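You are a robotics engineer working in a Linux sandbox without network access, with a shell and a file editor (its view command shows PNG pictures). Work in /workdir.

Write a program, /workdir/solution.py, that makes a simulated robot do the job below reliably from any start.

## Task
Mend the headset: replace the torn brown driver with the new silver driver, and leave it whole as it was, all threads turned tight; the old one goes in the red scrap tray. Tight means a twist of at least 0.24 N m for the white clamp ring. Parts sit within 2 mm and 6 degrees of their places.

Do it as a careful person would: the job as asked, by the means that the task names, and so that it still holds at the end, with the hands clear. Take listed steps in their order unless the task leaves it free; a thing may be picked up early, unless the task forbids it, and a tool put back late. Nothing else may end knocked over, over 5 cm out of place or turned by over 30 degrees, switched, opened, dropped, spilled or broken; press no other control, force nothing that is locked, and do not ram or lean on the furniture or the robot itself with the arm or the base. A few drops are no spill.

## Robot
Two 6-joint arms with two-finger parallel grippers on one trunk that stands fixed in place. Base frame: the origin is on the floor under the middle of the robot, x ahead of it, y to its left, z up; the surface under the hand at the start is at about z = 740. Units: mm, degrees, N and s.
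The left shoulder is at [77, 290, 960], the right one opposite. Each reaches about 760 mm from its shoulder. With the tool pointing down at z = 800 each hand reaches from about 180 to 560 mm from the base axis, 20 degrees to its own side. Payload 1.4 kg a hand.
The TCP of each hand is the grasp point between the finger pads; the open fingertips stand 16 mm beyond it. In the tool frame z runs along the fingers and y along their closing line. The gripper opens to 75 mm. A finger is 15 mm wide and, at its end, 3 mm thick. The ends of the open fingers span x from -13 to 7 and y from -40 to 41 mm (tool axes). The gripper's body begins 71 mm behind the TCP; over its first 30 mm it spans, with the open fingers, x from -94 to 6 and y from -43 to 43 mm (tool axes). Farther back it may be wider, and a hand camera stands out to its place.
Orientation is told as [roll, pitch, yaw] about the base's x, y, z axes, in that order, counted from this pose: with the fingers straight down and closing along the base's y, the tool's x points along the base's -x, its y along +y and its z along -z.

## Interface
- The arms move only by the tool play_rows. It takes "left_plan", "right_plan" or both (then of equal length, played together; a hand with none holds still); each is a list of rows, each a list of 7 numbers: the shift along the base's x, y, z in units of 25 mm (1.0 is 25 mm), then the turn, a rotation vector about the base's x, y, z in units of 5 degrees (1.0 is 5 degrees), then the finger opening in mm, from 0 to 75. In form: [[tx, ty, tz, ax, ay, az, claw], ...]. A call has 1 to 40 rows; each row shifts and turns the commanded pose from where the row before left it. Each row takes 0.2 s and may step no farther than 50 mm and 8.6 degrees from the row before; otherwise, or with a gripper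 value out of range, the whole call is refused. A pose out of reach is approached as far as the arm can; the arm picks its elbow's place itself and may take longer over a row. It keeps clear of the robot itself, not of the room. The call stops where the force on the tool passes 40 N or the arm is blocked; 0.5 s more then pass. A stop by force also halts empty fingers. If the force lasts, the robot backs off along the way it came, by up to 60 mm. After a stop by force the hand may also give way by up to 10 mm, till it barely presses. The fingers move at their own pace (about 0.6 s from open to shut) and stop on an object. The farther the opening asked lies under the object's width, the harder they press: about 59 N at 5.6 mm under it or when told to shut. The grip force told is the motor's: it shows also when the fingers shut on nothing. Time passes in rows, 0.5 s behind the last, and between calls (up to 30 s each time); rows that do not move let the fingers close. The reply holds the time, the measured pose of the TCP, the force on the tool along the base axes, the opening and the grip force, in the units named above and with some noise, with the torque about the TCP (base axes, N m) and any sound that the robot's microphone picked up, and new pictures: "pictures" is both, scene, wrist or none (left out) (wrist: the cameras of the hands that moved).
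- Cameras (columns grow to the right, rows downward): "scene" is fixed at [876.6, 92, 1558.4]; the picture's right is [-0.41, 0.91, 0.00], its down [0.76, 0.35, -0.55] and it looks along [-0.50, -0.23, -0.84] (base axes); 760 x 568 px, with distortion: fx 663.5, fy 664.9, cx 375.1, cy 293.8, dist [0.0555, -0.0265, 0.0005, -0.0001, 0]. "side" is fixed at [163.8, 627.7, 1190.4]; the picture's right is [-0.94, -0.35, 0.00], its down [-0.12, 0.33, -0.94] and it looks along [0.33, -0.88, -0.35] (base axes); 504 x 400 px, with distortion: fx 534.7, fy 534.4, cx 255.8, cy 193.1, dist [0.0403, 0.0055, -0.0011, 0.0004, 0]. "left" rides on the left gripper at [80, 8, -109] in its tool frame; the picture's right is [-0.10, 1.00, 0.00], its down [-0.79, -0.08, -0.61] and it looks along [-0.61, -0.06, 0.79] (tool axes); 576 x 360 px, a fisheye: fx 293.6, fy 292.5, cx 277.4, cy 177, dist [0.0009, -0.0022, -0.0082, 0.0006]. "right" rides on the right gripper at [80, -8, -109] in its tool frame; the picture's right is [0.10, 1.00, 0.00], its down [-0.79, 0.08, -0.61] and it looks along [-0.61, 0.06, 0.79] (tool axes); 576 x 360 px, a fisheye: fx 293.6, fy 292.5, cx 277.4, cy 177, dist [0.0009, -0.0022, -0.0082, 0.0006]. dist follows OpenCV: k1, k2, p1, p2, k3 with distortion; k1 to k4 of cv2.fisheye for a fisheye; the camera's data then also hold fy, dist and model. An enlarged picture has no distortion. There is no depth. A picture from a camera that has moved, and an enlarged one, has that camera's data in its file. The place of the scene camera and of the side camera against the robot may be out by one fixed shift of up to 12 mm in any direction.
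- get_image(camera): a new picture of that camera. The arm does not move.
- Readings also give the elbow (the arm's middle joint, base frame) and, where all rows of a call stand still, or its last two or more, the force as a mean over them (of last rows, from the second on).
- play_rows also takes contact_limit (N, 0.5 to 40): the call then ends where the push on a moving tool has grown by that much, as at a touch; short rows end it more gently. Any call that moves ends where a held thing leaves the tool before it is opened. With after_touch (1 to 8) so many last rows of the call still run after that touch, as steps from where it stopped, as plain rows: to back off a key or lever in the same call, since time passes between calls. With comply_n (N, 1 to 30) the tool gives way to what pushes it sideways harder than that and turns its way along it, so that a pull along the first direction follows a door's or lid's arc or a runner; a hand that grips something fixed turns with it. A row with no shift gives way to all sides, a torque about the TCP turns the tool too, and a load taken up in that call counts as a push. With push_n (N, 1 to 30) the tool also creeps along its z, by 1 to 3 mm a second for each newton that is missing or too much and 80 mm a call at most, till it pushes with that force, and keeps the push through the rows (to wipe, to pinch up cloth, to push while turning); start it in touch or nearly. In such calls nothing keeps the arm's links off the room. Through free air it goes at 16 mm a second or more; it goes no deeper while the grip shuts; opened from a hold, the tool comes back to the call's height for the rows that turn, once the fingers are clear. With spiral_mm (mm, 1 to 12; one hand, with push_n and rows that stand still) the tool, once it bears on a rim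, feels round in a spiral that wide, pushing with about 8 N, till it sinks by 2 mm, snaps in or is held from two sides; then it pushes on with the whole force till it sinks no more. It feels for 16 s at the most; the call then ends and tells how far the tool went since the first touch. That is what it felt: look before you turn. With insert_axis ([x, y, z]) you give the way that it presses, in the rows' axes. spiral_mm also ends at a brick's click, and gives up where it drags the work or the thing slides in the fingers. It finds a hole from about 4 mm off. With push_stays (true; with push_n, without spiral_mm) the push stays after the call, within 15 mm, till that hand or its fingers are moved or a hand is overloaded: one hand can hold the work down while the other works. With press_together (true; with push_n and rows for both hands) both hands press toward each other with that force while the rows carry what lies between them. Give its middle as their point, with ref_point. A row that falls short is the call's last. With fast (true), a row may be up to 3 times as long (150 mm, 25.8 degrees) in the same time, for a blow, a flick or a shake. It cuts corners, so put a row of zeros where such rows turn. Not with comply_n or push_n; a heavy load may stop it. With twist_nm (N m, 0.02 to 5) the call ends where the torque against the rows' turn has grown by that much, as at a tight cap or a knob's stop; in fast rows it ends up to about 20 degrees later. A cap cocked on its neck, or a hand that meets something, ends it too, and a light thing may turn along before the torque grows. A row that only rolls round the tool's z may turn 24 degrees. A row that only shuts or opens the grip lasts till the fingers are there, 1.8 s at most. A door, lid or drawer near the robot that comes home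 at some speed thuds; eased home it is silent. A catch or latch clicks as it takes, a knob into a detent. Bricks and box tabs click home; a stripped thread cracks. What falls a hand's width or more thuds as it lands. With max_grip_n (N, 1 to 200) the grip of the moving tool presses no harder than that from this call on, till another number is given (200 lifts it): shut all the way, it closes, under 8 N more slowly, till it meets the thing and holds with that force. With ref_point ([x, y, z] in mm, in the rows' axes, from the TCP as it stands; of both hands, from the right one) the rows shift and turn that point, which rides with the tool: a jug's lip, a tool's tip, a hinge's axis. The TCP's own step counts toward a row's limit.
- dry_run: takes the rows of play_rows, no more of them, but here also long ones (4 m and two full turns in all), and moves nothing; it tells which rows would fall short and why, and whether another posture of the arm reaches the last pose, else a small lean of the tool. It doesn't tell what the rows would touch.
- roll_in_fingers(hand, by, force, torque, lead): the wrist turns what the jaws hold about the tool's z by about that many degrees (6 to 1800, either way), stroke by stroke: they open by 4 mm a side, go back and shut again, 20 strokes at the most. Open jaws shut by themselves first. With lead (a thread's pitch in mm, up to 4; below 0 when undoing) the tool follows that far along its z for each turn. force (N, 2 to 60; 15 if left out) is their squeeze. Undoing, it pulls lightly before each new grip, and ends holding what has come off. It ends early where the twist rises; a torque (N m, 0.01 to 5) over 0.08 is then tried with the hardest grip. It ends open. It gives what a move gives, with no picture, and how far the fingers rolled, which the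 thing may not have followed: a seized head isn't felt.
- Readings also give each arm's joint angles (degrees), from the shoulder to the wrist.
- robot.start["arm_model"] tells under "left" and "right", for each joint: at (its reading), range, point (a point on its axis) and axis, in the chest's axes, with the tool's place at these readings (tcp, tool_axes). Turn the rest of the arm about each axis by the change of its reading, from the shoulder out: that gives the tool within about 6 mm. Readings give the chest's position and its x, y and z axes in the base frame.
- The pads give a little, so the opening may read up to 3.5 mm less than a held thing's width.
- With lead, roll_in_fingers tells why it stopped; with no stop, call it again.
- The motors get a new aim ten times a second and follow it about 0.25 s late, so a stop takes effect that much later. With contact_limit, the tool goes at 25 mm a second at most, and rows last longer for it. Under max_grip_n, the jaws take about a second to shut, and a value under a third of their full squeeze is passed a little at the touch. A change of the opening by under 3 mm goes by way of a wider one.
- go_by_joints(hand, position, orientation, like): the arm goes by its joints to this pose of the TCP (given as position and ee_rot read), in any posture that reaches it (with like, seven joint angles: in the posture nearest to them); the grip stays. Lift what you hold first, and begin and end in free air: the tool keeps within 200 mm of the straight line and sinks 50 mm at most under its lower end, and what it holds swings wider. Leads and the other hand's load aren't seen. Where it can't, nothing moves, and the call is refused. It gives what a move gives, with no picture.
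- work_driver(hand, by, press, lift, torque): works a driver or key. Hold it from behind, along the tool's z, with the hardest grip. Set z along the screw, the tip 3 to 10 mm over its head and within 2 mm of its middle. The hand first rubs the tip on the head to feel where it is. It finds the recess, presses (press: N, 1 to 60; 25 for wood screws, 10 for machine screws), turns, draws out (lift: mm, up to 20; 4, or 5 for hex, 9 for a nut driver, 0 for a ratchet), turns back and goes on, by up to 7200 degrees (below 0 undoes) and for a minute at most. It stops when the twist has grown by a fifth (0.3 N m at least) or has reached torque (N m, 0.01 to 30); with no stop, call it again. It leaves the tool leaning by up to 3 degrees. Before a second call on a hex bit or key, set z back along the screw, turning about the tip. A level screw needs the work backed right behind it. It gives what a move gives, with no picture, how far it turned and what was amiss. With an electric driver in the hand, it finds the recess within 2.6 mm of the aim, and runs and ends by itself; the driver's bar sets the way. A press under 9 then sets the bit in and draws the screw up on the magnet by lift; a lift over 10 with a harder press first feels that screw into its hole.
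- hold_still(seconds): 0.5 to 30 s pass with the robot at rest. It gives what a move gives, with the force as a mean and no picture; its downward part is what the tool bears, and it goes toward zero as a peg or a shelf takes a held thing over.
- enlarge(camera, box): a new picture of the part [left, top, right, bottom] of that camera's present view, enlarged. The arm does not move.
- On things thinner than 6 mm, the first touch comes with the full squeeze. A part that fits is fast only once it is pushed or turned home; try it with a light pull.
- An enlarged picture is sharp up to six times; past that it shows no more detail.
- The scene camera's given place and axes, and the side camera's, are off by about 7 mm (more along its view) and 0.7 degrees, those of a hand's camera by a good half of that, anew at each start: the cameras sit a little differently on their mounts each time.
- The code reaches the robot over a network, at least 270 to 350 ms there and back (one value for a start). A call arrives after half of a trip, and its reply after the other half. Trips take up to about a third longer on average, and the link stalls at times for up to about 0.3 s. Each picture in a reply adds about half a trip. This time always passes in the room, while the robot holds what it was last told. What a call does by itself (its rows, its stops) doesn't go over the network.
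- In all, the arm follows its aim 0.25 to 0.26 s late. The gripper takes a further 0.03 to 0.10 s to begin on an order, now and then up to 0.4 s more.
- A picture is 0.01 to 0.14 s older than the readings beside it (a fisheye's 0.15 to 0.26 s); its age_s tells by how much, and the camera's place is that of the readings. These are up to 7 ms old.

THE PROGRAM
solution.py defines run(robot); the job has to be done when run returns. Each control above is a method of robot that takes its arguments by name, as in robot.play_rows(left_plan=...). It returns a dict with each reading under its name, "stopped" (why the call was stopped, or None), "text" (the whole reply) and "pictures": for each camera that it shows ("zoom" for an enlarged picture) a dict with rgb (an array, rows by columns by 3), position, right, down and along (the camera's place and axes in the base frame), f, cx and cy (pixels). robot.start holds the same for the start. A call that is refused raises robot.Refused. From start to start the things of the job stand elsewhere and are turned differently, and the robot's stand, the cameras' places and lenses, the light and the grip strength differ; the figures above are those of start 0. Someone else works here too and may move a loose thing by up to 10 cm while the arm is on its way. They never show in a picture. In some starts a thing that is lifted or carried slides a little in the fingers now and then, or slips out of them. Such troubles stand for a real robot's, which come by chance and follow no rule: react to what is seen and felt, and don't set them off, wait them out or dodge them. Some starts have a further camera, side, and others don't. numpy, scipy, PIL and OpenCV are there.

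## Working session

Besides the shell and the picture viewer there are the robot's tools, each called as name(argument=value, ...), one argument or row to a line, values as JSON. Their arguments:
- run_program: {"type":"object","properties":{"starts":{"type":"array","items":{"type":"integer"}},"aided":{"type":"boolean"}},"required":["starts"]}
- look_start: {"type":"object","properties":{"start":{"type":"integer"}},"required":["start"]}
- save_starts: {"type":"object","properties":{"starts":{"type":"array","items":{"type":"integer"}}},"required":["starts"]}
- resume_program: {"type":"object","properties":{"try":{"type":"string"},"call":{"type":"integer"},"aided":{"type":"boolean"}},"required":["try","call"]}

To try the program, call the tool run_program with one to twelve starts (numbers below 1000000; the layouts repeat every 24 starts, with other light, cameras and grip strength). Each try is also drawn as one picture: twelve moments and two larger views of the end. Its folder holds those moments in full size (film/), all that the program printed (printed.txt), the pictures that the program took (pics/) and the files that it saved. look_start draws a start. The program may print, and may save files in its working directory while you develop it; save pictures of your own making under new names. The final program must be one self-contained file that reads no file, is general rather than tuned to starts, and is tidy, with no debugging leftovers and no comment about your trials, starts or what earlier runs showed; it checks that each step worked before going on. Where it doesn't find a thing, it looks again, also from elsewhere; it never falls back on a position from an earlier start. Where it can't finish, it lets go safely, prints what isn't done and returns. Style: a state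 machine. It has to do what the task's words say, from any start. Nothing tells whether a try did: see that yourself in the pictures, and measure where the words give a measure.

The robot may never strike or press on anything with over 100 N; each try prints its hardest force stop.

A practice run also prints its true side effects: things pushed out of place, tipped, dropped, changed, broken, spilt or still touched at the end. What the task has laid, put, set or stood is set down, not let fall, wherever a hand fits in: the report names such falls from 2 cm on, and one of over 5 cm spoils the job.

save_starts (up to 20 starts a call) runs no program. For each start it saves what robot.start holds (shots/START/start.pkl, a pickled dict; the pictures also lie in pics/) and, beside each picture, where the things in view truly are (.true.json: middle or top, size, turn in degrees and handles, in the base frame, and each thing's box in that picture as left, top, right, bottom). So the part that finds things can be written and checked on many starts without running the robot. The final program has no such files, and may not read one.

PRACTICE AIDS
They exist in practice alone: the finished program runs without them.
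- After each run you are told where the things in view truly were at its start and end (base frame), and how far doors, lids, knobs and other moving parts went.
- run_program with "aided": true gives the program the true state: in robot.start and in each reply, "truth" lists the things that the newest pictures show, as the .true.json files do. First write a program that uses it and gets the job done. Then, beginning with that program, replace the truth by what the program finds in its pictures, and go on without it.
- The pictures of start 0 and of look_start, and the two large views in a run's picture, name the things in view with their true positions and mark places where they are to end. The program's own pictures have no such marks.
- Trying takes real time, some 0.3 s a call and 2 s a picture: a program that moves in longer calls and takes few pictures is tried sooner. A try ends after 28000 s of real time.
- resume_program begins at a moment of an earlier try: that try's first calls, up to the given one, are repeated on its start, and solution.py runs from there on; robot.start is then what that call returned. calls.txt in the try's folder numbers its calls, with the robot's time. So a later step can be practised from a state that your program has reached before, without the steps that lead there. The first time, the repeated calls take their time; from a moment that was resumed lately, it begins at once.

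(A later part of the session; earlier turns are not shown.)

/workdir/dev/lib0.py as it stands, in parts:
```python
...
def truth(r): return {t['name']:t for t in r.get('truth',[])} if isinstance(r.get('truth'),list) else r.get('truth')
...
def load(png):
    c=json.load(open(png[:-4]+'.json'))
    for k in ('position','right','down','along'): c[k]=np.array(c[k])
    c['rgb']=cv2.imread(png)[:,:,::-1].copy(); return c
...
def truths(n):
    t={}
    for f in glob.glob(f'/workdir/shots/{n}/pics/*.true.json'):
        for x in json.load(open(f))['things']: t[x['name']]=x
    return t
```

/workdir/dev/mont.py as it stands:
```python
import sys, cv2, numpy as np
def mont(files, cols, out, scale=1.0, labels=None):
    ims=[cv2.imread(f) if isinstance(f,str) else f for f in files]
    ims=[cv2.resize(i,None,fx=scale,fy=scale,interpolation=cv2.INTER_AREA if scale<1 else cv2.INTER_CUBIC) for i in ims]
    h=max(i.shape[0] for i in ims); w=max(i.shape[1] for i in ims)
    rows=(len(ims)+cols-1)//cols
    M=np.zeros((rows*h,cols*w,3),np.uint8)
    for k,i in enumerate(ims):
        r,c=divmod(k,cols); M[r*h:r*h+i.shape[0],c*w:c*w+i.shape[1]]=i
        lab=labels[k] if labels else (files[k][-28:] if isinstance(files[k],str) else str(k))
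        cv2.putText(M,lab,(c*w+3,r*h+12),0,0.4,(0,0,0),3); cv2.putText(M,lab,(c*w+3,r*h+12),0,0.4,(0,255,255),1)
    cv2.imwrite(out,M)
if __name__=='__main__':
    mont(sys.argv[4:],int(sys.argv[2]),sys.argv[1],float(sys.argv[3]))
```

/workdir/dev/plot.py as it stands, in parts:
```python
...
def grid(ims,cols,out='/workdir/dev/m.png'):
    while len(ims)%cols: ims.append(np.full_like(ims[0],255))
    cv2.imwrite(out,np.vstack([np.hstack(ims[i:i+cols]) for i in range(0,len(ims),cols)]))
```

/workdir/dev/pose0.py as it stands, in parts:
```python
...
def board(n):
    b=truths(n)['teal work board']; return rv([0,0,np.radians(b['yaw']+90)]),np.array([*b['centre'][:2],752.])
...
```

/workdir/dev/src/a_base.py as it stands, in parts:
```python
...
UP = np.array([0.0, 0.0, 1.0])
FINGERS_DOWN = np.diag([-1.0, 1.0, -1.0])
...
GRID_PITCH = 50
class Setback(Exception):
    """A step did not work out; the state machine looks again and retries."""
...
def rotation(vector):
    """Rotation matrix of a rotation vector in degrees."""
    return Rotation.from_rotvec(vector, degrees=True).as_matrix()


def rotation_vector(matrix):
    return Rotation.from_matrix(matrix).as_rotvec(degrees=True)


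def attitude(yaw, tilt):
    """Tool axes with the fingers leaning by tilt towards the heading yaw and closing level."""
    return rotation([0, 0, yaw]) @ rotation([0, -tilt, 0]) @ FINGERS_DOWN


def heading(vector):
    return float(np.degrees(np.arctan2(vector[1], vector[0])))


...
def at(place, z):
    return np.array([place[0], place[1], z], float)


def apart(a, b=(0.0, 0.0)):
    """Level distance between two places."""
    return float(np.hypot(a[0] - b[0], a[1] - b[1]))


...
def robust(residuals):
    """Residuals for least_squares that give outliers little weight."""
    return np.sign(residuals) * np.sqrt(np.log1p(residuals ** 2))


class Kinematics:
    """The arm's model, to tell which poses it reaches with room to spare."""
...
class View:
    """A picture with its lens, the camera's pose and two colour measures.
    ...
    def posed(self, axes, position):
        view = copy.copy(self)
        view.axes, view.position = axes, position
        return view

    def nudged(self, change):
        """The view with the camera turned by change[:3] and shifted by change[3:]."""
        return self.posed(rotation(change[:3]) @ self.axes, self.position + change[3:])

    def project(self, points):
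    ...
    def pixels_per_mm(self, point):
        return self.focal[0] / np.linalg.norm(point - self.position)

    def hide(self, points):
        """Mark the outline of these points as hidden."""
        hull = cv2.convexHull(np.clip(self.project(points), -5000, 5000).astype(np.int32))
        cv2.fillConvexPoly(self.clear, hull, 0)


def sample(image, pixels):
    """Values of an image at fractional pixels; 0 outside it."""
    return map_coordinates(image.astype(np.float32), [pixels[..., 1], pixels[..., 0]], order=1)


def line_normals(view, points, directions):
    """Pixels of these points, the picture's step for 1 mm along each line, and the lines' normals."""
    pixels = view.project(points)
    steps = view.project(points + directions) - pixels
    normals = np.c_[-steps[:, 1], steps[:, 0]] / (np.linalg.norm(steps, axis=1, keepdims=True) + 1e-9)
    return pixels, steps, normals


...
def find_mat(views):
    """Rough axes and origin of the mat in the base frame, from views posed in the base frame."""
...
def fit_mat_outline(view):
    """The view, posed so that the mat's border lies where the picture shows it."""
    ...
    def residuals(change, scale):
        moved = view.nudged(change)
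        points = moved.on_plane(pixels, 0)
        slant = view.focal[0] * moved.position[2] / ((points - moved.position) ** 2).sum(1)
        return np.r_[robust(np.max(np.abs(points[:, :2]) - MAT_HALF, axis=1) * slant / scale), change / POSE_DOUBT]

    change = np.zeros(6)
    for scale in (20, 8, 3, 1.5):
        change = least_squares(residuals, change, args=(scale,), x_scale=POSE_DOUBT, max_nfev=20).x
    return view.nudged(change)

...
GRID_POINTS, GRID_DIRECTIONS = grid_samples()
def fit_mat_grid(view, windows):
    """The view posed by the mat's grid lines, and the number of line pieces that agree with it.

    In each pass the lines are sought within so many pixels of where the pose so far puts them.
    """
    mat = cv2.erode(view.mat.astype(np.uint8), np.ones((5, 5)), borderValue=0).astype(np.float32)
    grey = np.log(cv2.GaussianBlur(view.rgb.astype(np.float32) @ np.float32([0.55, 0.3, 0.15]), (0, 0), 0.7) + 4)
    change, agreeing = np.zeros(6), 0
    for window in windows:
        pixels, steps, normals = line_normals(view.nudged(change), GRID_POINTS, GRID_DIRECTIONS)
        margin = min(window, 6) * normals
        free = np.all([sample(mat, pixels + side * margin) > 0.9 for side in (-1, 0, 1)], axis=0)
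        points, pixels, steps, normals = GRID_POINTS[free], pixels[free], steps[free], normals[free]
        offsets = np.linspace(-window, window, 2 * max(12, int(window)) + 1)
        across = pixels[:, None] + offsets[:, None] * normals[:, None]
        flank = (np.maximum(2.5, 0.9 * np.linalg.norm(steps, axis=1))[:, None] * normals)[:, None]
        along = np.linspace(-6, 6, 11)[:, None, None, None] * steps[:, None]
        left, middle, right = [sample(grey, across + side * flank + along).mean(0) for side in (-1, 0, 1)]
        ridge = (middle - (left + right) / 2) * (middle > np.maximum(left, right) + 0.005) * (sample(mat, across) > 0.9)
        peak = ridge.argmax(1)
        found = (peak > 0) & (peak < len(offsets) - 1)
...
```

```bash
cd /workdir/dev/src; python3 - <<'E'
s=open('a_base.py').read()
s=s.replace('''        pixels, steps, normals = line_normals(view.nudged(change), GRID_POINTS, GRID_DIRECTIONS)
        margin = min(window, 6) * normals
        free = np.all([sample(mat, pixels + side * margin) > 0.9 for side in (-1, 0, 1)], axis=0)
''','''        moved = view.nudged(change)
        pixels, steps, normals = line_normals(moved, GRID_POINTS, GRID_DIRECTIONS)
        to_next_line = moved.project(GRID_POINTS + GRID_PITCH * GRID_DIRECTIONS[:, [1, 0, 2]]) - pixels
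        free = np.abs((to_next_line * normals).sum(1)) > 2.5 * window
        for side in (-1, 0, 1):
            free &= sample(mat, pixels + side * min(window, 6) * normals) > 0.9
        if free.sum() < 30:
            continue
''')
open('a_base.py','w').write(s)
E
cat > b_hand.py <<'E'

# ---------------------------------------------------------------- the hands

TIP = np.array([1.5, 0.0, 14.5])
FULL_OPENING = 75.0

# Corners of one finger in tool axes, with y counted from its gripping face.
FINGER_CORNERS = np.array([[6.99, 0, 14.68], [-4.14, 0, 14.46], [7.04, 2.83, 14.0], [7.24, 7.5, -12.94],
                           [7.59, 16.02, -34.02], [-28.53, 0, -14.37], [8, 24, -54], [-62, 0, -54]])
FINGER_EDGES = [(4, 3), (3, 2), (0, 1), (1, 5)]


def finger(side, opening):
    return (FINGER_CORNERS + [0, opening / 2, 0]) * [1, side, 1]


def fit_fingers(views, opening, change, windows):
    """How the camera must be nudged, in tool axes, for the fingers' edges to match these views."""
    points, directions, sides = [], [], []
    for side in (-1, 1):
        corners = finger(side, opening)
        for a, b in FINGER_EDGES:
            length = np.linalg.norm(corners[b] - corners[a])
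            for share in np.linspace(0.1, 0.9, int(length)):
                points.append(corners[a] + share * (corners[b] - corners[a]))
                directions.append((corners[b] - corners[a]) / length)
                sides.append([side])
    points, directions = np.array(points), np.array(directions)
    greys = [cv2.GaussianBlur(view.rgb.astype(np.float32).mean(2), (0, 0), 0.6) for view in views]
    doubt = np.array([0.17, 0.17, 0.17, 5, 5, 5])
    for window in windows:
        edges = []
        for view, grey in zip(views, greys):
            scale = view.focal[0] / 300
            pixels, _, normals = line_normals(view.nudged(change), points, directions)
            normals = normals * sides
            offsets = np.arange(-window * scale, window * scale + 0.01, 0.25)
            across = pixels[:, None] + offsets[:, None] * normals[:, None]
            peak = (sample(grey, across + 0.75 * normals[:, None]) - sample(grey, across - 0.75 * normals[:, None])).argmax(1)
            seen = pixels + offsets[peak, None] * normals
            inside, outside = sample(grey, seen - 3 * normals), sample(grey, seen + 3 * normals)
            found = (peak > 0) & (peak < len(offsets) - 1) & (inside > 0) & (outside > 1.8 * inside)
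            edges.append((view, points[found], seen[found], normals[found] / scale ** 0.5))

        def residuals(change):
            misses = [((view.nudged(change).project(p) - seen) * normals).sum(1) for view, p, seen, normals in edges]
            return np.r_[robust(np.concatenate(misses) / (0.15 * window)), change / doubt]

        change = least_squares(residuals, change, x_scale=[0.5, 0.5, 0.5, 1, 1, 1]).x
    return change


class Hand:
    """One arm, steered by the middle of its finger ends (the tip) in the mat's frame."""

    def __init__(self, robot, name):
        self.robot, self.name = robot, name
        self.kinematics = Kinematics(robot.start, name)
        self.read(robot.start)
        self.aim_tcp, self.aim_tool = self.tcp, self.tool
        self.claw = FULL_OPENING
        self.view = View(robot.start["pictures"][name])
        self.mat_colour = self.view.mat_colour
        self.mount_axes = self.tool.T @ self.view.axes
        self.mount_place = self.tool.T @ (self.view.position - self.tcp)

    def read(self, reply):
        self.tcp = np.array(reply[f"{self.name}_position"], float)
        self.tool = Rotation.from_euler("xyz", reply[f"{self.name}_ee_rot"], degrees=True).as_matrix() @ FINGERS_DOWN
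        self.joints = [float(angle) for angle in reply[f"{self.name}_joint angles"]]
        self.twist = float(reply[f"{self.name}_wrist_torque"][2])
        self.opening = float(reply[f"{self.name}_gripper_width"])

    def set_mat(self, axes, origin):
        """Take the mat's pose in the base frame; looks correct what follows from it."""
        self.mat_axes, self.mat_origin = axes, origin
        self.axes_fix, self.tip_fix = axes.T, -axes.T @ origin

    @property
    def read_tip(self):
        return self.tcp + self.tool @ TIP

    @property
    def tip(self):
        return self.mat_axes.T @ self.read_tip + self.tip_fix

    @property
    def axes(self):
        return self.axes_fix @ self.tool

    @property
    def yaw(self):
        return heading(self.axes[:, 1]) - 90

    @property
    def pivot(self):
        """Where the arm's first axis stands."""
        return self.mat_axes.T @ (self.kinematics.points[0] - self.mat_origin)

    def outward(self, place):
        """The heading in which the arm reaches out to a place."""
        return heading(at(place, 0) - self.pivot)

    def reaches(self, tip, yaw, tilt, headroom=60):
        tool = self.mat_axes @ attitude(yaw, tilt)
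        tcp = self.mat_axes @ tip + self.mat_origin - tool @ TIP
        return all(self.kinematics.reaches(tcp + lift * UP, tool) for lift in (0, headroom))

    # -- seeing

    def calibrate(self):
        """Find how the camera sits on its mount from the fingers' outlines."""
        wide = self.view.posed(self.mount_axes, self.mount_place)
        change = fit_fingers([wide], self.opening, np.zeros(6), (20, 12, 6, 3, 2))
        ends = [wide.nudged(change).project([2, side * (self.opening / 2 + 3), -3]) for side in (-1, 1)]
        close = [self.enlarge(end, 55).posed(self.mount_axes, self.mount_place) for end in ends]
        mounted = wide.nudged(fit_fingers(close, self.opening, change, (2, 1, 1)))
        self.mount_axes, self.mount_place = mounted.axes, mounted.position

    def enlarge(self, pixel, half):
        height, width = self.view.rgb.shape[:2]
        half = int(np.clip(half, 48, height // 2 - 1))
        x, y = np.clip(pixel, half, [width - half, height - half]).astype(int).tolist()
        reply = self.robot.enlarge(camera=self.name, box=[x - half, y - half, x + half, y + half])
        return View(reply["pictures"]["zoom"], self.mat_colour)

    def as_mounted(self, view):
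        """The view at the camera's present pose, with the fingers marked as hiding what is behind."""
        view = view.posed(self.axes @ self.mount_axes, self.tip + self.axes @ (self.mount_place - TIP))
        for side in (-1, 1):
            view.hide(self.tip + (finger(side, self.opening) - TIP) @ self.axes.T)
        view.clear = cv2.erode(view.clear, np.ones((5, 5)))
        return view

    def localise(self, view):
        """Correct the hand's pose by the mat in this view; tells whether that worked."""
        guess = self.as_mounted(view)
        fits = [fit_mat_grid(guess, (24, 12, 6, 3, 2))]
        if guess.position[2] > 230 or fits[0][1] < 80:
            fits.append(fit_mat_grid(fit_mat_outline(guess), (8, 5, 3, 2)))
        self.view = guess
        for fitted, agreeing in sorted(fits, key=lambda fit: -fit[1]):
            axes = fitted.axes @ self.mount_axes.T
            tip = fitted.position - axes @ (self.mount_place - TIP)
            if agreeing >= 40 and np.linalg.norm(tip - self.tip) < self.doubt:
                self.axes_fix, self.tip_fix = axes @ self.tool.T, self.tip_fix + tip - self.tip
                self.view = fitted
                return True
        return False

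    def look(self):
        reply = self.play([np.zeros(6)], pictures="wrist")
        return self.localise(View(reply["pictures"][self.name], self.mat_colour))

    def zoom(self, point, radius):
        """An enlarged view of so many mm round a point, from the pose of the last look."""
        return self.as_mounted(self.enlarge(self.view.project(point), radius * self.view.pixels_per_mm(point)))

    # -- moving

    def play(self, steps, **options):
        """Play steps (shift in mm and turn in degrees, base axes) with the present claw order."""
        rows = [[*(step[:3] / 25).tolist(), *(step[3:] / 5).tolist(), float(self.claw)] for step in steps]
        reply = self.robot.play_rows(**{f"{self.name}_plan": rows}, **options)
        self.read(reply)
        if reply["stopped"]:
            self.regain_aim()
            raise Setback(f"the {self.name} arm was stopped: {reply['stopped']}")
        return reply

    def regain_aim(self):
        """After a stop the commanded pose is unknown: command the pose that is read."""
        self.aim_tcp, self.aim_tool = self.tcp, self.tool
        angles = Rotation.from_matrix(self.tool @ FINGERS_DOWN).as_euler("xyz", degrees=True)
        try:
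            self.read(self.robot.go_by_joints(hand=self.name, position=self.tcp.tolist(),
                                              orientation=angles.tolist(), like=self.joints))
        except self.robot.Refused:
            pass

    def nudge(self, shift, turn=(0, 0, 0), pace=20, rest=0):
        """Shift the commanded tip and turn the tool about it (mat axes), at pace mm a row at most."""
        shift, turn = self.mat_axes @ np.asarray(shift, float), self.axes_fix.T @ np.asarray(turn, float)
        count = int(max(1, np.ceil(np.linalg.norm(shift) / pace), np.ceil(np.linalg.norm(turn) / 6)))
        steps = []
        for _ in range(count):
            tool = rotation(turn / count) @ self.aim_tool
            step = shift / count + (self.aim_tool - tool) @ TIP
            steps.append(np.r_[step, turn / count])
            self.aim_tcp, self.aim_tool = self.aim_tcp + step, tool
        steps += [np.zeros(6)] * rest
        for first in range(0, len(steps), 40):
            self.play(steps[first:first + 40])

    def move(self, tip, axes=None, pace=20):
        """Command a pose outright; joint friction leaves the tip up to a centimetre off it."""
        aimed_tip = self.mat_axes.T @ (self.aim_tcp + self.aim_tool @ TIP) + self.tip_fix
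        turn = np.zeros(3) if axes is None else rotation_vector(axes @ (self.axes_fix @ self.aim_tool).T)
        self.nudge(tip - aimed_tip, turn, pace, rest=1)

    def rise_to(self, z, pace=10):
        for _ in range(4):
            if self.tip[2] > z - 2:
                break
            lag = self.tcp[2] - self.aim_tcp[2]
            self.nudge(max(z - self.tip[2] + lag + 8, 4) * UP, pace=pace)

    def hover(self, tip, axes, clearance=0):
        """Travel at a height of at least clearance, then come down to this pose and look."""
        height = max(tip[2] + 22, clearance + 10)
        if apart(tip, self.tip) > 12:
            self.rise_to(height - 10)
        self.move(at(tip, height), axes)
        self.nudge((tip[2] - 9 - height) * UP, pace=11, rest=1)
        if not self.look():
            raise Setback(f"the {self.name} hand does not see the mat's grid")

    def align(self, goal, axes):
        """Bring the tip over the goal and the tool to these axes."""
        for _ in range(4):
            miss, turn = at(goal - self.tip, 0), rotation_vector(axes @ self.axes.T)
            if apart(miss) < 2 and np.linalg.norm(turn[:2]) < 1.2 and abs(turn[2]) < 4:
                break
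            self.nudge(0.8 * miss, 0.9 * turn, rest=1)

    def descend(self, goal, above=0.0, stall=12.0):
        """Step down to so far above the goal, steering sideways; False if something is in the way.

        Short steps, all downward, keep the joints' friction on one side, so that the tip lands
        within about a millimetre.
        """
        unanswered = 0.0
        for _ in range(40):
            miss, height = goal - self.tip, self.tip[2]
            left = -miss[2] - above
            if left < (0.6 if above == 0 else 1.5):
                return True
            if unanswered > stall:
                break
            step = min(np.clip(0.35 * -miss[2], 2, 7), 0.8 * left)
            self.nudge([*np.clip(0.5 * miss[:2], -2, 2), -step])
            unanswered = unanswered + step if height - self.tip[2] < min(0.5, 0.3 * step) else 0.0
        return False

    def centre(self, goal, tolerance):
        """Correct sideways until a look shows the tip over the goal."""
        for _ in range(4):
            if apart(goal, self.tip) < tolerance:
                return True
            for _ in range(4):
                self.nudge(at(np.clip(0.6 * (goal - self.tip), -2.5, 2.5), 0))
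                if apart(goal, self.tip) < 0.7 * tolerance:
                    break
            self.look()
        return apart(goal, self.tip) < tolerance

    def open(self, width):
        self.claw = width
        self.play([np.zeros(6)] * 4)

    def shut(self, force):
        self.claw = 0
        self.play([np.zeros(6)] * 9, max_grip_n=force)

E
cat > ../build.py <<'E'
import glob
open('/workdir/dev/sol.py','w').write(''.join(open(f).read() for f in sorted(glob.glob('/workdir/dev/src/[a-z]_*.py'))))
E
cd ..; python3 build.py; cat > t1.py <<'E'
import pickle,lib1,json,glob
from sol import *
np.set_printoptions(precision=1,suppress=True,linewidth=200)
class Rb: pass
for n in range(24):
    S=pickle.load(open(f'/workdir/shots/{n}/start.pkl','rb')); rb=Rb(); rb.start=S; A,O=lib1.board(n); T=lib1.truths(n)
    H={h:Hand(rb,h) for h in ('left','right')}
    for h in H.values(): h.set_mat(A,O)
    L,R=H['left'],H['right']; C=np.array([62,30,35.]); B=lambda k:A.T@(np.array(T[k]['centre'])-O)
    def least(h,p):
        for t in range(8,46,2):
            if h.reaches(p,h.outward(p),t): return t
    out=[]
    for t in (10,12,14,16,18,20):
        ok=[d for d in range(-90,91,10) if L.reaches(C,L.outward(C)+d,t,30)]; out.append(f'{t}:{ok[0]}..{ok[-1]}({len(ok)})' if ok else f'{t}:-')
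    D=at(B('new silver driver'),12); Y=at(B('red scrap tray'),20)
    print(n,O[:2],'cup',least(L,C),*out,'drv',D[:2],least(L,D),least(R,D),'tray',Y[:2],least(L,Y),least(R,Y))
E
time python3 t1.py; cd ../runs/027_start0/pics; ls | head -12; cat $(ls *zoom*.json | head -1)
```

```text
0 [435.  65.] cup 8 10:-90..90(19) 12:-90..90(19) 14:-90..90(19) 16:-90..90(19) 18:-90..90(19) 20:-90..90(19) drv [ -11. -149.] 16 8 tray [ -40. -280.] 36 8
1 [435.  65.] cup 8 10:-90..90(19) 12:-90..90(19) 14:-90..90(19) 16:-90..90(19) 18:-90..90(19) 20:-90..90(19) drv [  49. -251.] 42 8 tray [ -40. -280.] 36 8
2 [403.  71.] cup 8 10:-90..90(19) 12:-90..90(19) 14:-90..90(19) 16:-90..90(19) 18:-90..90(19) 20:-90..90(19) drv [  53.7 -258.8] None 34 tray [ -40.3 -280.7] None 18
3 [485. 165.] cup 10 10:-90..90(19) 12:-90..90(19) 14:-90..90(19) 16:-90..90(19) 18:-90..90(19) 20:-90..90(19) drv [  21. -148.] 16 20 tray [ -40. -280.] 24 8
4 [385. 165.] cup 8 10:-90..90(19) 12:-90..90(19) 14:-90..90(19) 16:-90..90(19) 18:-90..90(19) 20:-90..90(19) drv [ 118. -172.] 18 16 tray [ 110. -272.] 30 8
5 [435. 115.] cup 8 10:-90..90(19) 12:-90..90(19) 14:-90..90(19) 16:-90..90(19) 18:-90..90(19) 20:-90..90(19) drv [147.  33.] 20 None tray [ -40. -280.] 26 8
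6 [435. 165.] cup 8 10:-90..90(19) 12:-90..90(19) 14:-90..90(19) 16:-90..90(19) 18:-90..90(19) 20:-90..90(19) drv [  67. -259.] 30 8 tray [ -40. -280.] 18 8
7 [435. 165.] cup 8 10:-90..90(19) 12:-90..90(19) 14:-90..90(19) 16:-90..90(19) 18:-90..90(19) 20:-90..90(19) drv [  90. -153.] 20 22 tray [ -13. -222.] 12 8
8 [385. 115.] cup 8 10:-90..90(19) 12:-90..90(19) 14:-90..90(19) 16:-90..90(19) 18:-90..90(19) 20:-90..90(19) drv [  40. -147.] 8 8 tray [ -40. -280.] 20 8
9 [485. 165.] cup 10 10:-90..90(19) 12:-90..90(19) 14:-90..90(19) 16:-90..90(19) 18:-90..90(19) 20:-90..90(19) drv [ 132. -199.] 42 36 tray [ -15. -215.] 18 8
10 [435. 115.] cup 8 10:-90..90(19) 12:-90..90(19) 14:-90..90(19) 16:-90..90(19) 18:-90..90(19) 20:-90..90(19) drv [  57. -274.] 38 8 tray [ -40. -280.] 26 8
11 [385. 115.] cup 8 10:-90..90(19) 12:-90..90(19) 14:-90..90(19) 16:-90..90(19) 18:-90..90(19) 20:-90..90(19) drv [ 143. -250.] 40 10 tray [ -40. -280.] 20 8
12 [485. 115.] cup 14 10:- 12:-60..60(13) 14:-70..70(15) 16:-80..80(17) 18:-80..80(17) 20:-80..80(17) drv [  47. -210.] 34 14 tray [ -40. -280.] 32 8
13 [435. 115.] cup 8 10:-90..90(19) 12:-90..90(19) 14:-90..90(19) 16:-90..90(19) 18:-90..90(19) 20:-90..90(19) drv [ 145. -233.] None 20 tray [  -6. -198.] 18 8
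14 [485.  65.] cup 18 10:- 12:- 14:- 16:-30..30(7) 18:-50..50(11) 20:-60..60(13) drv [ 113. -260.] None 20 tray [ -40. -280.] 42 8
15 [435.  15.] cup 12 10:-90..90(19) 12:-90..90(19) 14:-90..90(19) 16:-90..90(19) 18:-90..90(19) 20:-80..90(18) drv [  71. -233.] None 8 tray [ -40. -280.] 44 8
16 [485.  65.] cup 18 10:- 12:- 14:- 16:-30..30(7) 18:-50..50(11) 20:-60..60(13) drv [ 151. -255.] None 28 tray [ -13. -223.] 36 8
17 [385.  65.] cup 8 10:-90..90(19) 12:-90..90(19) 14:-90..90(19) 16:-90..90(19) 18:-90..90(19) 20:-90..90(19) drv [  18. -174.] 18 8 tray [ -40. -280.] 30 8
18 [485.  65.] cup 18 10:- 12:- 14:- 16:-30..30(7) 18:-50..50(11) 20:-60..60(13) drv [  15. -171.] 32 8 tray [ -40. -280.] 42 8
19 [435. 165.] cup 8 10:-90..90(19) 12:-90..90(19) 14:-90..90(19) 16:-90..90(19) 18:-90..90(19) 20:-90..90(19) drv [  71. -243.] 28 10 tray [ -40. -280.] 18 8
20 [385.  65.] cup 8 10:-90..90(19) 12:-90..90(19) 14:-90..90(19) 16:-90..90(19) 18:-90..90(19) 20:-90..90(19) drv [ 101. -286.] None 8 tray [ -40. -280.] 30 8
21 [435. 115.] cup 8 10:-90..90(19) 12:-90..90(19) 14:-90..90(19) 16:-90..90(19) 18:-90..90(19) 20:-90..90(19) drv [ 139. -170.] 38 24 tray [ -40. -280.] 26 8
22 [485.  65.] cup 18 10:- 12:- 14:- 16:-30..30(7) 18:-50..50(11) 20:-60..60(13) drv [ 141. -250.] None 26 tray [ -40. -280.] 42 8
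23 [485. 115.] cup 14 10:- 12:-60..60(13) 14:-70..70(15) 16:-80..80(17) 18:-80..80(17) 20:-80..80(17) drv [  54. -144.] 28 20 tray [  38. -252.] 40 8
677_scene.json
677_scene.png
680_left.json
680_left.png
681_scene.json
681_scene.png
685_left.json
685_left.png
686_zoom.json
686_zoom.png
690_left.json
690_left.png
{"position": [294.0, 362.1, 904.9], "right": [0.1013, 0.994, 0.0402], "down": [0.6639, -0.0977, 0.7414], "along": [0.7409, -0.0484, -0.6699], "f": 487.3, "cx": 435.0, "cy": 409.1, "age_s": 0.233}
real	0m34.049s
user	0m31.944s
sys	0m0.296s
```

```bash
cd /workdir/dev/src; python3 - <<'E'
s=open('b_hand.py').read()
s=s.replace('''        self.axes_fix, self.tip_fix = axes.T, -axes.T @ origin
''','''        self.axes_fix, self.tip_fix = axes.T, -axes.T @ origin

    def correct(self, tip, axes):
        """Take this as the true pose that goes with the present readings."""
        self.axes_fix, self.tip_fix = axes @ self.tool.T, tip - self.mat_axes.T @ self.read_tip
''')
s=s.replace('def localise(self, view):','def localise(self, view, doubt=28):').replace('< self.doubt:','< doubt:')
s=s.replace('self.axes_fix, self.tip_fix = axes @ self.tool.T, self.tip_fix + tip - self.tip','self.correct(tip, axes)')
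s=s.replace('''        view = view.posed(self.axes @ self.mount_axes, self.tip + self.axes @ (self.mount_place - TIP))
''','''        view = view.posed(self.axes @ self.mount_axes, self.tip + self.axes @ (self.mount_place - TIP))
        view.clear = np.ones_like(view.light)
''')
open('b_hand.py','w').write(s)
E
cd ..; python3 build.py
cat > dbg.py <<'E'
"""development hooks: log calls and keep the posed views"""
import pickle,numpy as np,cv2,time
np.set_printoptions(precision=1,suppress=True,linewidth=220)
class Count:
    def __init__(s,robot,n=0): s._r=robot; s.n=n; s.start=robot.start; s.Refused=robot.Refused; s.last=robot.start; s.truth={}
    def __getattr__(s,k):
        f=getattr(s._r,k)
        def g(**a):
            s.n+=1; r=f(**a); s.last=r
            for t in r.get('truth') or []: s.truth[t['name']]=(s.n,t)
            return r
        return g
def keep(v,name,**extra):
    d={k:getattr(v,k) for k in ('focal','centre','fisheye','dist','axes','position','mat_colour')}; d.update(extra)
    d['png']=cv2.imencode('.png',v.rgb[:,:,::-1])[1]; d['clear']=cv2.imencode('.png',v.clear.astype(np.uint8))[1]; pickle.dump(d,open(name+'.pkl','wb'))
def load(sol,f):
    d=pickle.load(open(f,'rb')); A=d['axes']
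    p=dict(rgb=cv2.imdecode(d['png'],1)[:,:,::-1].copy(),f=d['focal'][0],fy=d['focal'][1],cx=d['centre'][0],cy=d['centre'][1],model='fisheye' if d['fisheye'] else None,dist=d['dist'],right=A[:,0],down=A[:,1],along=A[:,2],position=d['position'])
    v=sol.View(p,d['mat_colour']); v.clear=cv2.imdecode(d['clear'],0).astype(np.float32); v.info={k:d[k] for k in d if k not in('png','clear')}; return v
def install(sol,verbose=True):
    H=sol.Hand; look,zoom,desc,loc=H.look,H.zoom,H.descend,H.localise; grid=sol.fit_mat_grid; ns=[]
    def grid2(v,w): r=grid(v,w); ns.append(r[1]); return r
    def rp(s): return sol.Rotation.from_matrix(s.axes@sol.FINGERS_DOWN).as_euler('xyz',degrees=True)
    def loc2(s,v,**k):
        old=s.tip; ns.clear(); ok=loc(s,v,**k)
        if verbose or not ok: print(f"    [{s.robot.n}] look {s.name[0]} {'' if ok else 'FAILED'} tip={s.tip} rpy={rp(s)} jump={s.tip-old} n={ns} w={s.opening}")
        keep(s.view,f'v{s.robot.n:04d}w',tip=s.tip,tool=s.axes,opening=s.opening); return ok
    def zoom2(s,p,r):
        v=zoom(s,p,r); keep(v,f'v{s.robot.n:04d}z',tip=s.tip,tool=s.axes,opening=s.opening,point=np.array(p)); return v
    def desc2(s,g,*a,**k):
        n=s.robot.n; ok=desc(s,g,*a,**k)
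        if verbose: print(f"    [{s.robot.n}] descend {a} {k} ok={ok} steps={s.robot.n-n} tip-goal={s.tip-g}")
        return ok
    H.localise,H.zoom,H.descend=loc2,zoom2,desc2; sol.fit_mat_grid=grid2
E
cat > ../solution.py <<'E'
import sys; sys.path.insert(0,'/workdir/dev')
import sol,dbg,time
from sol import *
dbg.install(sol)
def run(robot):
    t0=time.time(); rb=dbg.Count(robot); H=[Hand(rb,n) for n in('left','right')]; L,R=H
    A,O=find_mat([View(rb.start['pictures']['scene']),L.view,R.view])
    for h in H:
        m=h.mount_place.copy(); h.calibrate(); print('calib',h.mount_place-m); h.set_mat(A,O); h.localise(h.view,doubt=70)
    poses=[(h.tip,h.axes) for h in H]; A=rotation([0,0,heading(L.read_tip-R.read_tip)-heading(L.tip-R.tip)]); O=np.mean([h.read_tip-A@h.tip for h in H],0)
    for h,p in zip(H,poses): h.set_mat(A,O); h.correct(*p)
    T={t['name']:t for t in rb.start['truth']}; b=T['teal work board']; At=rotation([0,0,b['yaw']+90]); Ot=at(b['centre'],752); print('frame',O-Ot,rotation_vector(A@At.T))
    B=lambda k:At.T@(np.array(T[k]['centre'])-Ot)
    D=B('new silver driver'); h=R if D[1]<0 else L; g=at(D,12); yaw=h.outward(g); tilt=next(t for t in range(10,46,2) if h.reaches(g,yaw,t)); ax=attitude(yaw,tilt); print('driver',D,yaw,tilt)
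    h.claw=54; h.hover(g+80*UP,ax,90); h.zoom(at(D,16),70); h.hover(g+30*UP,ax,50); h.zoom(at(D,16),36); h.align(g,ax); h.descend(g,13); h.look(); h.zoom(at(D,16),36); h.descend(g,7); h.look(); h.centre(g,1.5); h.descend(g); h.look(); h.zoom(at(D,16),36)
    h.shut(12); h.look(); h.zoom(at(D,16),36); h.rise_to(50); h.look(); h.zoom(h.tip,36); h.hover(g+25*UP,ax); h.descend(g-UP,stall=4); h.open(50); h.rise_to(45); h.look(); h.zoom(at(D,16),36)
    Y=B('red scrap tray'); h.rise_to(120); g=at(Y,55); yaw=R.outward(g); tilt=next(t for t in range(10,46,2) if R.reaches(g,yaw,t)); R.hover(g,attitude(yaw,tilt),100); R.zoom(at(Y,15),90); R.rise_to(180)
    C=np.array([62,30,44.]); yaw=L.outward(C); tilt=next(t for t in range(10,46,2) if L.reaches(C,yaw,t)); L.claw=40; ax=attitude(yaw,tilt); L.hover(C+38*ax[:,1]+35*UP,ax,120); L.zoom(C,65); L.rise_to(150)
    print('real',time.time()-t0)
E
```

```text
(no output)
```

run_program(
  starts=[2,4,5,9],
  aided=true,
)

```text
start 2: the program ran to its end; ended at 99 s after 63 calls; force stops 0; side effects: none; picture: runs/028_start2/film.png
truly, at the start (base frame, mm): new silver driver middle [624.0, -74.0, 760.0], turned 151.0 degrees; copper grille middle [426.0, 136.0, 789.0], turned -45.0 degrees; white clamp ring middle [426.0, 136.0, 787.0], turned -45.0 degrees; grey ear pad middle [426.0, 136.0, 793.0], turned -45.0 degrees; torn brown driver middle [426.0, 136.0, 783.0], turned -45.0 degrees; scrap top [573.0, -156.0, 756.0], turned -45.0 degrees; one-ear headset middle [382.0, 95.0, 768.0], turned -45.0 degrees; teal work board middle [403.0, 71.0, 756.0], turned -45.0 degrees; red scrap tray middle [573.0, -156.0, 763.0], turned -45.0 degrees; headset leaflet middle [720.0, 227.0, 873.0], turned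 -36.0 degrees
truly, at the end (base frame, mm): new silver driver middle [624.0, -75.0, 760.0], turned 150.0 degrees; copper grille middle [426.0, 136.0, 789.0], turned -45.0 degrees; white clamp ring middle [426.0, 136.0, 787.0], turned -45.0 degrees; grey ear pad middle [426.0, 136.0, 793.0], turned -45.0 degrees; torn brown driver middle [426.0, 136.0, 783.0], turned -45.0 degrees; scrap top [573.0, -156.0, 756.0], turned -45.0 degrees; one-ear headset middle [382.0, 95.0, 768.0], turned -45.0 degrees; red scrap tray middle [573.0, -156.0, 763.0], turned -45.0 degrees; teal work board middle [403.0, 71.0, 756.0], turned -45.0 degrees; headset leaflet middle [720.0, 227.0, 873.0], turned -36.0 degrees
calib [-3.6  3.5 -1.2]
    [2] look l  tip=[ 53.2 166.9 240.1] rpy=[ -2.4  -1.4 -43.6] jump=[-0.5  0.8  0.5] n=[216, 214] w=75.0
calib [-5.5 -0.2  2.7]
    [4] look r  tip=[-196.6   -3.1  255.6] rpy=[  0.7  -5.1 -40.3] jump=[ 5.4  7.8 -0.5] n=[411, 408] w=75.0
frame [-1.7 -1.4 -0. ] [0.  0.  0.4]
driver [  53.7 -258.8    8. ] -23.54651069809051 34
    [7] look r  tip=[  53.8 -255.9   87.3] rpy=[ -3.3 -32.7 -23.5] jump=[0.2 1.9 5.7] n=[160] w=54.2
    [11] look r  tip=[  57.7 -260.2   45.6] rpy=[ -0.8 -35.4 -23.8] jump=[ 0.5 -0.5  0.5] n=[135] w=54.2
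    [16] descend (13,) {} ok=True steps=3 tip-goal=[-0.2  0.3 13.6]
    [17] look r  tip=[  54.  -258.3   25.4] rpy=[  0.3 -34.2 -23.5] jump=[ 0.5  0.3 -0.1] n=[105] w=54.2
    [20] descend (7,) {} ok=True steps=2 tip-goal=[ 0.3 -0.5  8.4]
    [21] look r  tip=[  53.9 -259.6   20. ] rpy=[  0.2 -34.4 -23.5] jump=[ 0.  -0.3 -0.1] n=[123] w=54.2
    [24] descend () {} ok=True steps=3 tip-goal=[-0.7 -0.8 -0.2]
    [25] look r  tip=[  52.9 -259.6   11.9] rpy=[  0.2 -34.1 -23.6] jump=[-0.2 -0.   0. ] n=[102] w=54.2
    [28] look r  tip=[  52.8 -259.1    8.6] rpy=[  0.4 -34.  -23.6] jump=[ 0.3  0.1 -0.5] n=[108] w=38.9
    [32] look r  tip=[  47.  -256.9   47.5] rpy=[  0.4 -32.1 -23.5] jump=[-0.6 -0.4 -1. ] n=[151] w=38.9
    [36] look r  tip=[  56.1 -261.2   43. ] rpy=[  0.4 -34.9 -23.8] jump=[-0.6 -1.5  1.8] n=[164] w=38.9
    [43] descend () {'stall': 4} ok=True steps=7 tip-goal=[-1.5  0.8 -2.2]
    [48] look r  tip=[  48.9 -256.9   46.3] rpy=[  0.2 -33.1 -24. ] jump=[-0.7 -0.9 -1.1] n=[135] w=49.8
    [53] look r  tip=[ -36.3 -281.2   54.7] rpy=[  0.1 -20.8 -29.1] jump=[ 1.3  0.6 -1.7] n=[200] w=49.8
    [61] look l  tip=[100.5  44.1  76.7] rpy=[ -0.3 -10.4 -69.6] jump=[0.8 3.2 0.7] n=[123] w=40.1
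real 198.91733813285828

start 4: the program ran to its end; ended at 97 s after 64 calls; force stops 0; side effects: none; picture: runs/028_start4/film.png
truly, at the start (base frame, mm): new silver driver middle [503.0, -7.0, 760.0], turned 123.0 degrees; copper grille middle [447.0, 195.0, 789.0], turned -90.0 degrees; white clamp ring middle [447.0, 195.0, 787.0], turned -90.0 degrees; grey ear pad middle [447.0, 195.0, 793.0], turned -90.0 degrees; torn brown driver middle [447.0, 195.0, 783.0], turned -90.0 degrees; scrap top [495.0, -107.0, 756.0], turned 7.0 degrees; one-ear headset middle [387.0, 198.0, 768.0], turned -90.0 degrees; teal work board middle [385.0, 165.0, 756.0], turned -90.0 degrees; red scrap tray middle [495.0, -107.0, 763.0], turned 7.0 degrees; headset leaflet middle [712.0, 170.0, 873.0], turned -83.0 degrees
truly, at the end (base frame, mm): new silver driver middle [503.0, -8.0, 760.0], turned 123.0 degrees; copper grille middle [447.0, 195.0, 789.0], turned -90.0 degrees; white clamp ring middle [447.0, 195.0, 787.0], turned -90.0 degrees; grey ear pad middle [447.0, 195.0, 793.0], turned -90.0 degrees; torn brown driver middle [447.0, 195.0, 783.0], turned -90.0 degrees; scrap top [495.0, -107.0, 756.0], turned 7.0 degrees; one-ear headset middle [387.0, 198.0, 768.0], turned -90.0 degrees; teal work board middle [385.0, 165.0, 756.0], turned -90.0 degrees; red scrap tray middle [495.0, -107.0, 763.0], turned 7.0 degrees; headset leaflet middle [712.0, 170.0, 873.0], turned -83.0 degrees
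calib [ 3.1 -0.9  0.6]
    [2] look l  tip=[-70.9  72.4 211.2] rpy=[-0.6  0.2  2.8] jump=[-10.7   8.2   0.5] n=[593, 597] w=74.9
calib [ 1.9  0.1 -2.1]
    [4] look r  tip=[-115.6 -218.9  208. ] rpy=[-1.6  0.4  3. ] jump=[-29.7   3.8  -3.5] n=[214, 547] w=75.2
frame [-0.6  0.5  1.5] [ 0.   0.  -0.9]
driver [ 118. -172.    8.] 34.466031784778544 16
    [7] look r  tip=[ 116.2 -175.3   86.9] rpy=[ -0.6 -15.7  34.3] jump=[-1.  -2.8 -0.9] n=[248] w=54.2
    [11] look r  tip=[ 121.2 -171.1   42.2] rpy=[ -0.1 -16.9  34.4] jump=[ 1.1 -0.9  0.5] n=[163] w=54.2
    [16] descend (13,) {} ok=True steps=3 tip-goal=[-1.4 -0.5 11.6]
    [17] look r  tip=[ 116.9 -174.    22.6] rpy=[ -0.1 -15.9  34.4] jump=[ 0.4 -1.5 -0.9] n=[127] w=54.2
    [19] descend (7,) {} ok=True steps=1 tip-goal=[-1.6 -2.2  7.6]
    [20] look r  tip=[ 116.7 -173.9   19.8] rpy=[ -0.1 -15.8  34.4] jump=[0.3 0.3 0.2] n=[126] w=54.2
    [24] look r  tip=[ 118.5 -172.7   16.3] rpy=[  0.  -15.9  34.4] jump=[ 0.4 -0.2 -0.3] n=[111] w=54.2
    [27] descend () {} ok=True steps=3 tip-goal=[ 1.7  0.5 -0.1]
    [28] look r  tip=[ 119.5 -171.9   12.1] rpy=[  0.  -16.1  34.3] jump=[-0.2 -0.5 -0. ] n=[104] w=54.2
    [31] look r  tip=[ 119.  -171.8   11. ] rpy=[ -0.1 -15.9  34.3] jump=[-0.1  0.2  0.3] n=[113] w=39.0
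    [35] look r  tip=[ 113.1 -175.7   48.6] rpy=[  0.1 -13.8  34.3] jump=[-0.5  0.5 -1. ] n=[188] w=39.0
    [39] look r  tip=[ 117.9 -172.4   32.4] rpy=[  0.1 -16.2  34.3] jump=[-0.1  0.2  0.4] n=[161] w=39.0
    [48] descend () {'stall': 4} ok=True steps=9 tip-goal=[-0.5 -0.1 -0.2]
    [52] look r  tip=[ 113.3 -175.4   46. ] rpy=[  0.1 -15.1  34.3] jump=[ 0.4 -0.3 -0.3] n=[197] w=50.1
    [57] look r  tip=[ 108.7 -266.8   56.3] rpy=[  0.4 -11.1  25.2] jump=[-3.4  3.3  3. ] n=[206] w=50.1
    [62] look l  tip=[74.  60.9 75.5] rpy=[ -0.2 -10.3 -14.7] jump=[-0.2 -4.  -0.7] n=[222] w=39.9
real 192.62190556526184

start 5: the program ran to its end; ended at 109 s after 74 calls; force stops 0; side effects: none; picture: runs/028_start5/film.png
truly, at the start (base frame, mm): new silver driver middle [582.0, 148.0, 760.0], turned 102.0 degrees; copper grille middle [497.0, 145.0, 789.0], turned -90.0 degrees; white clamp ring middle [497.0, 145.0, 787.0], turned -90.0 degrees; grey ear pad middle [497.0, 145.0, 793.0], turned -90.0 degrees; torn brown driver middle [497.0, 145.0, 783.0], turned -90.0 degrees; scrap top [395.0, -165.0, 756.0], turned -90.0 degrees; one-ear headset middle [437.0, 148.0, 768.0], turned -90.0 degrees; red scrap tray middle [395.0, -165.0, 763.0], turned -90.0 degrees; teal work board middle [435.0, 115.0, 756.0], turned -90.0 degrees
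truly, at the end (base frame, mm): new silver driver middle [579.0, 147.0, 760.0], turned 103.0 degrees; copper grille middle [496.0, 145.0, 789.0], turned -90.0 degrees; white clamp ring middle [496.0, 145.0, 787.0], turned -90.0 degrees; grey ear pad middle [496.0, 145.0, 793.0], turned -90.0 degrees; torn brown driver middle [496.0, 145.0, 783.0], turned -90.0 degrees; scrap top [395.0, -165.0, 756.0], turned -90.0 degrees; one-ear headset middle [436.0, 148.0, 768.0], turned -90.0 degrees; teal work board middle [435.0, 115.0, 756.0], turned -90.0 degrees; red scrap tray middle [395.0, -165.0, 763.0], turned -90.0 degrees; headset leaflet middle [785.0, 17.0, 873.0], turned -99.0 degrees
calib [-6.5 -0.7  9.5]
    [2] look l  tip=[-117.5  110.6  209.4] rpy=[-0.5 -2.6  0.9] jump=[-13.3  -1.1  -1. ] n=[564, 570] w=74.9
calib [-4.5  4.   0.8]
    [4] look r  tip=[-167.2 -164.1  210. ] rpy=[0.2 2.8 1.8] jump=[-14.4  -5.7  -2.2] n=[519, 558] w=75.0
frame [-1.2  4.5  1.6] [0. 0. 0.]
driver [147.  33.   8.] -15.845266201859898 18
    [7] look l  tip=[125.4  39.8  99.1] rpy=[ -0.5 -17.3 -13.5] jump=[-2.5  0.1  4. ] n=[134] w=54.2
    [11] look l  tip=[130.7  38.1  48.6] rpy=[ -0.3 -17.4 -14. ] jump=[ 1.5 -1.   0. ] n=[80] w=54.2
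    [19] descend (13,) {} ok=True steps=4 tip-goal=[-0.5 -0.2 13.2]
    [20] look l  tip=[145.6  33.1  25.7] rpy=[  0.2 -19.2 -16. ] jump=[-0.8  0.3  0.5] n=[49, 34] w=54.2
    [23] descend (7,) {} ok=True steps=2 tip-goal=[-2.   0.5  4.8]
    [24] look l  tip=[144.5  33.1  17.1] rpy=[  0.2 -18.5 -16.1] jump=[-0.5 -0.1  0.2] n=[42, 29] w=54.2
    [29] look l  tip=[148.1  32.   14.8] rpy=[  0.3 -18.9 -16.2] jump=[ 0.3 -0.5 -0.1] n=[41, 24] w=54.2
    [30] descend () {} ok=True steps=1 tip-goal=[-0.4 -0.3 -0. ]
    [31] look l FAILED tip=[146.6  32.7  12. ] rpy=[  0.3 -18.6 -16.2] jump=[0. 0. 0.] n=[39, 22] w=54.2
    [34] look l  tip=[145.3  33.    9.3] rpy=[  0.4 -18.6 -16.3] jump=[-0.8  0.2 -0.3] n=[43, 21] w=38.9
    [38] look l  tip=[141.   34.7  57.6] rpy=[  0.2 -17.7 -16.3] jump=[-1.5  1.2 -1.4] n=[77, 78] w=38.9
    [42] look l  tip=[131.4  36.4  45.2] rpy=[ -0.1 -17.6 -15. ] jump=[ 2.7 -2.1  1.1] n=[74, 71] w=38.9
    [49] descend () {'stall': 4} ok=True steps=7 tip-goal=[-2.9 -1.9  0.6]
    [52] look l  tip=[136.1  34.7  55.2] rpy=[ -0.2 -16.3 -14.8] jump=[-5.7  2.7 -2. ] n=[76, 78] w=49.7
    [60] look r  tip=[ -39.7 -275.3   50.8] rpy=[  0.8 -11.2  23.2] jump=[-1.2  2.9 -0.6] n=[405] w=75.0
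    [69] look l  tip=[29.9 73.2 55.3] rpy=[ -1.1  -5.3 -18.2] jump=[ 5.9 -2.2  0.2] n=[349] w=40.3
real 227.3926932811737

start 9: the program ran to its end; ended at 90 s after 60 calls; force stops 0; side effects: none; picture: runs/028_start9/film.png
truly, at the start (base frame, mm): new silver driver middle [617.0, -34.0, 760.0], turned 136.0 degrees; copper grille middle [547.0, 195.0, 789.0], turned -90.0 degrees; white clamp ring middle [547.0, 195.0, 787.0], turned -90.0 degrees; grey ear pad middle [547.0, 195.0, 793.0], turned -90.0 degrees; torn brown driver middle [547.0, 195.0, 783.0], turned -90.0 degrees; scrap top [470.0, -50.0, 756.0], turned 36.0 degrees; one-ear headset middle [487.0, 197.0, 768.0], turned -90.0 degrees; teal work board middle [485.0, 165.0, 756.0], turned -90.0 degrees; red scrap tray middle [470.0, -50.0, 763.0], turned 36.0 degrees
truly, at the end (base frame, mm): new silver driver middle [618.0, -34.0, 760.0], turned 136.0 degrees; copper grille middle [547.0, 195.0, 789.0], turned -90.0 degrees; white clamp ring middle [547.0, 195.0, 787.0], turned -90.0 degrees; grey ear pad middle [547.0, 195.0, 793.0], turned -90.0 degrees; torn brown driver middle [547.0, 195.0, 783.0], turned -90.0 degrees; scrap top [470.0, -50.0, 756.0], turned 36.0 degrees; one-ear headset middle [487.0, 197.0, 768.0], turned -90.0 degrees; red scrap tray middle [470.0, -50.0, 763.0], turned 36.0 degrees; teal work board middle [485.0, 165.0, 756.0], turned -90.0 degrees; headset leaflet middle [782.0, 86.0, 873.0], turned -85.0 degrees
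calib [ 6.3  2.2 -1.4]
    [2] look l  tip=[-169.5   72.8  209.6] rpy=[ 0.9 -2.  -0. ] jump=[ 0.6  0.4 -0.4] n=[603, 575] w=75.0
calib [-3.1  4.   4.2]
    [4] look r  tip=[-216.5 -211.4  233.7] rpy=[-0.7 -0.8 -0.1] jump=[-0.8 -0.3 -1.8] n=[508, 509] w=74.7
frame [-1.2 -0.2  1.1] [0.  0.  0.3]
driver [ 132. -199.    8.] 25.329210337301667 36
    [7] look r  tip=[ 128.9 -197.7   80.8] rpy=[  1.1 -35.   25. ] jump=[-0.8 -0.2 -2.1] n=[102] w=53.8
    [11] look r  tip=[ 133.2 -198.3   42.3] rpy=[ -0.1 -36.6  25.2] jump=[-0.  -1.   1.1] n=[92] w=53.8
    [15] descend (13,) {} ok=True steps=3 tip-goal=[ 0.3 -0.  13.9]
    [16] look r  tip=[ 132.5 -198.9   26.1] rpy=[ -0.1 -36.7  25.2] jump=[0.2 0.1 0.1] n=[90] w=53.8
    [18] descend (7,) {} ok=True steps=1 tip-goal=[-0.6  0.9  8. ]
    [19] look r  tip=[ 131.8 -199.3   19.6] rpy=[ -0.  -36.6  25.2] jump=[-0.1 -0.4  0.1] n=[88] w=53.8
    [23] descend () {} ok=True steps=4 tip-goal=[-1.2  0.3 -1.5]
    [24] look r  tip=[ 131.1 -199.3   10.7] rpy=[ -0.4 -36.8  25.2] jump=[ 0.3 -0.1  0.1] n=[83] w=53.8
    [27] look r  tip=[ 131.4 -199.3    9.5] rpy=[ -0.4 -36.9  25.2] jump=[0.2 0.2 0.2] n=[76, 0] w=39.0
    [31] look r  tip=[ 126.3 -201.8   48.2] rpy=[ -0.2 -34.9  25.2] jump=[-0.5 -0.5 -1.3] n=[115] w=39.0
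    [35] look r  tip=[ 135.  -197.5   37.6] rpy=[ -0.  -36.9  25.2] jump=[0.5 0.8 0.7] n=[98] w=39.0
    [42] descend () {'stall': 4} ok=True steps=7 tip-goal=[ 0.3 -0.5  0.5]
    [47] look r  tip=[ 126.4 -202.2   45.7] rpy=[ -0.2 -34.8  25.4] jump=[-0.8  0.2 -1. ] n=[110] w=49.9
    [53] look r  tip=[ -10.  -215.8   57. ] rpy=[ -0.2 -11.2  30.8] jump=[ 2.  -2.3  2.4] n=[463] w=49.9
    [58] look l  tip=[73.3 62.6 80.1] rpy=[  0.2 -12.3 -12.2] jump=[-0.5 -2.6  0.8] n=[317] w=40.1
real 185.22772312164307
```

```bash
cd /workdir/dev; cat > vm.py <<'E'
import sys,glob,pickle,cv2
from mont import mont
fs=[f for a in sys.argv[3:] for f in sorted(glob.glob('/workdir/runs/'+a+'.pkl'))]
mont([cv2.imdecode(pickle.load(open(f,'rb'))['png'],1) for f in fs],int(sys.argv[1]),'/workdir/dev/m.png',float(sys.argv[2]),[f[14:-4].replace('_start','s') for f in fs])
E
python3 vm.py 9 0.32 '028_start2/*z' '028_start4/*z' '028_start5/*z' '028_start9/*z'; cut -c1-200 ../runs/028_start5/calls.txt | sed -n '1,12p;60,75p'
```

```text
1 1.5 s enlarge
2 2.0 s enlarge
3 4.6 s enlarge
4 5.1 s enlarge
5 10.7 s play_rows
6 12.3 s play_rows
7 13.4 s play_rows
8 14.2 s enlarge
9 15.8 s play_rows
10 17.5 s play_rows
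11 18.5 s play_rows
12 19.1 s enlarge
60 84.6 s play_rows
61 85.6 s enlarge
62 89.6 s play_rows
63 91.5 s play_rows
64 93.1 s play_rows
65 94.7 s play_rows
66 96.2 s play_rows
67 98.9 s play_rows
68 101.1 s play_rows
69 102.1 s play_rows
70 103.0 s enlarge
71 105.9 s play_rows
72 106.9 s play_rows
73 108.0 s play_rows
74 109.0 s play_rows
```

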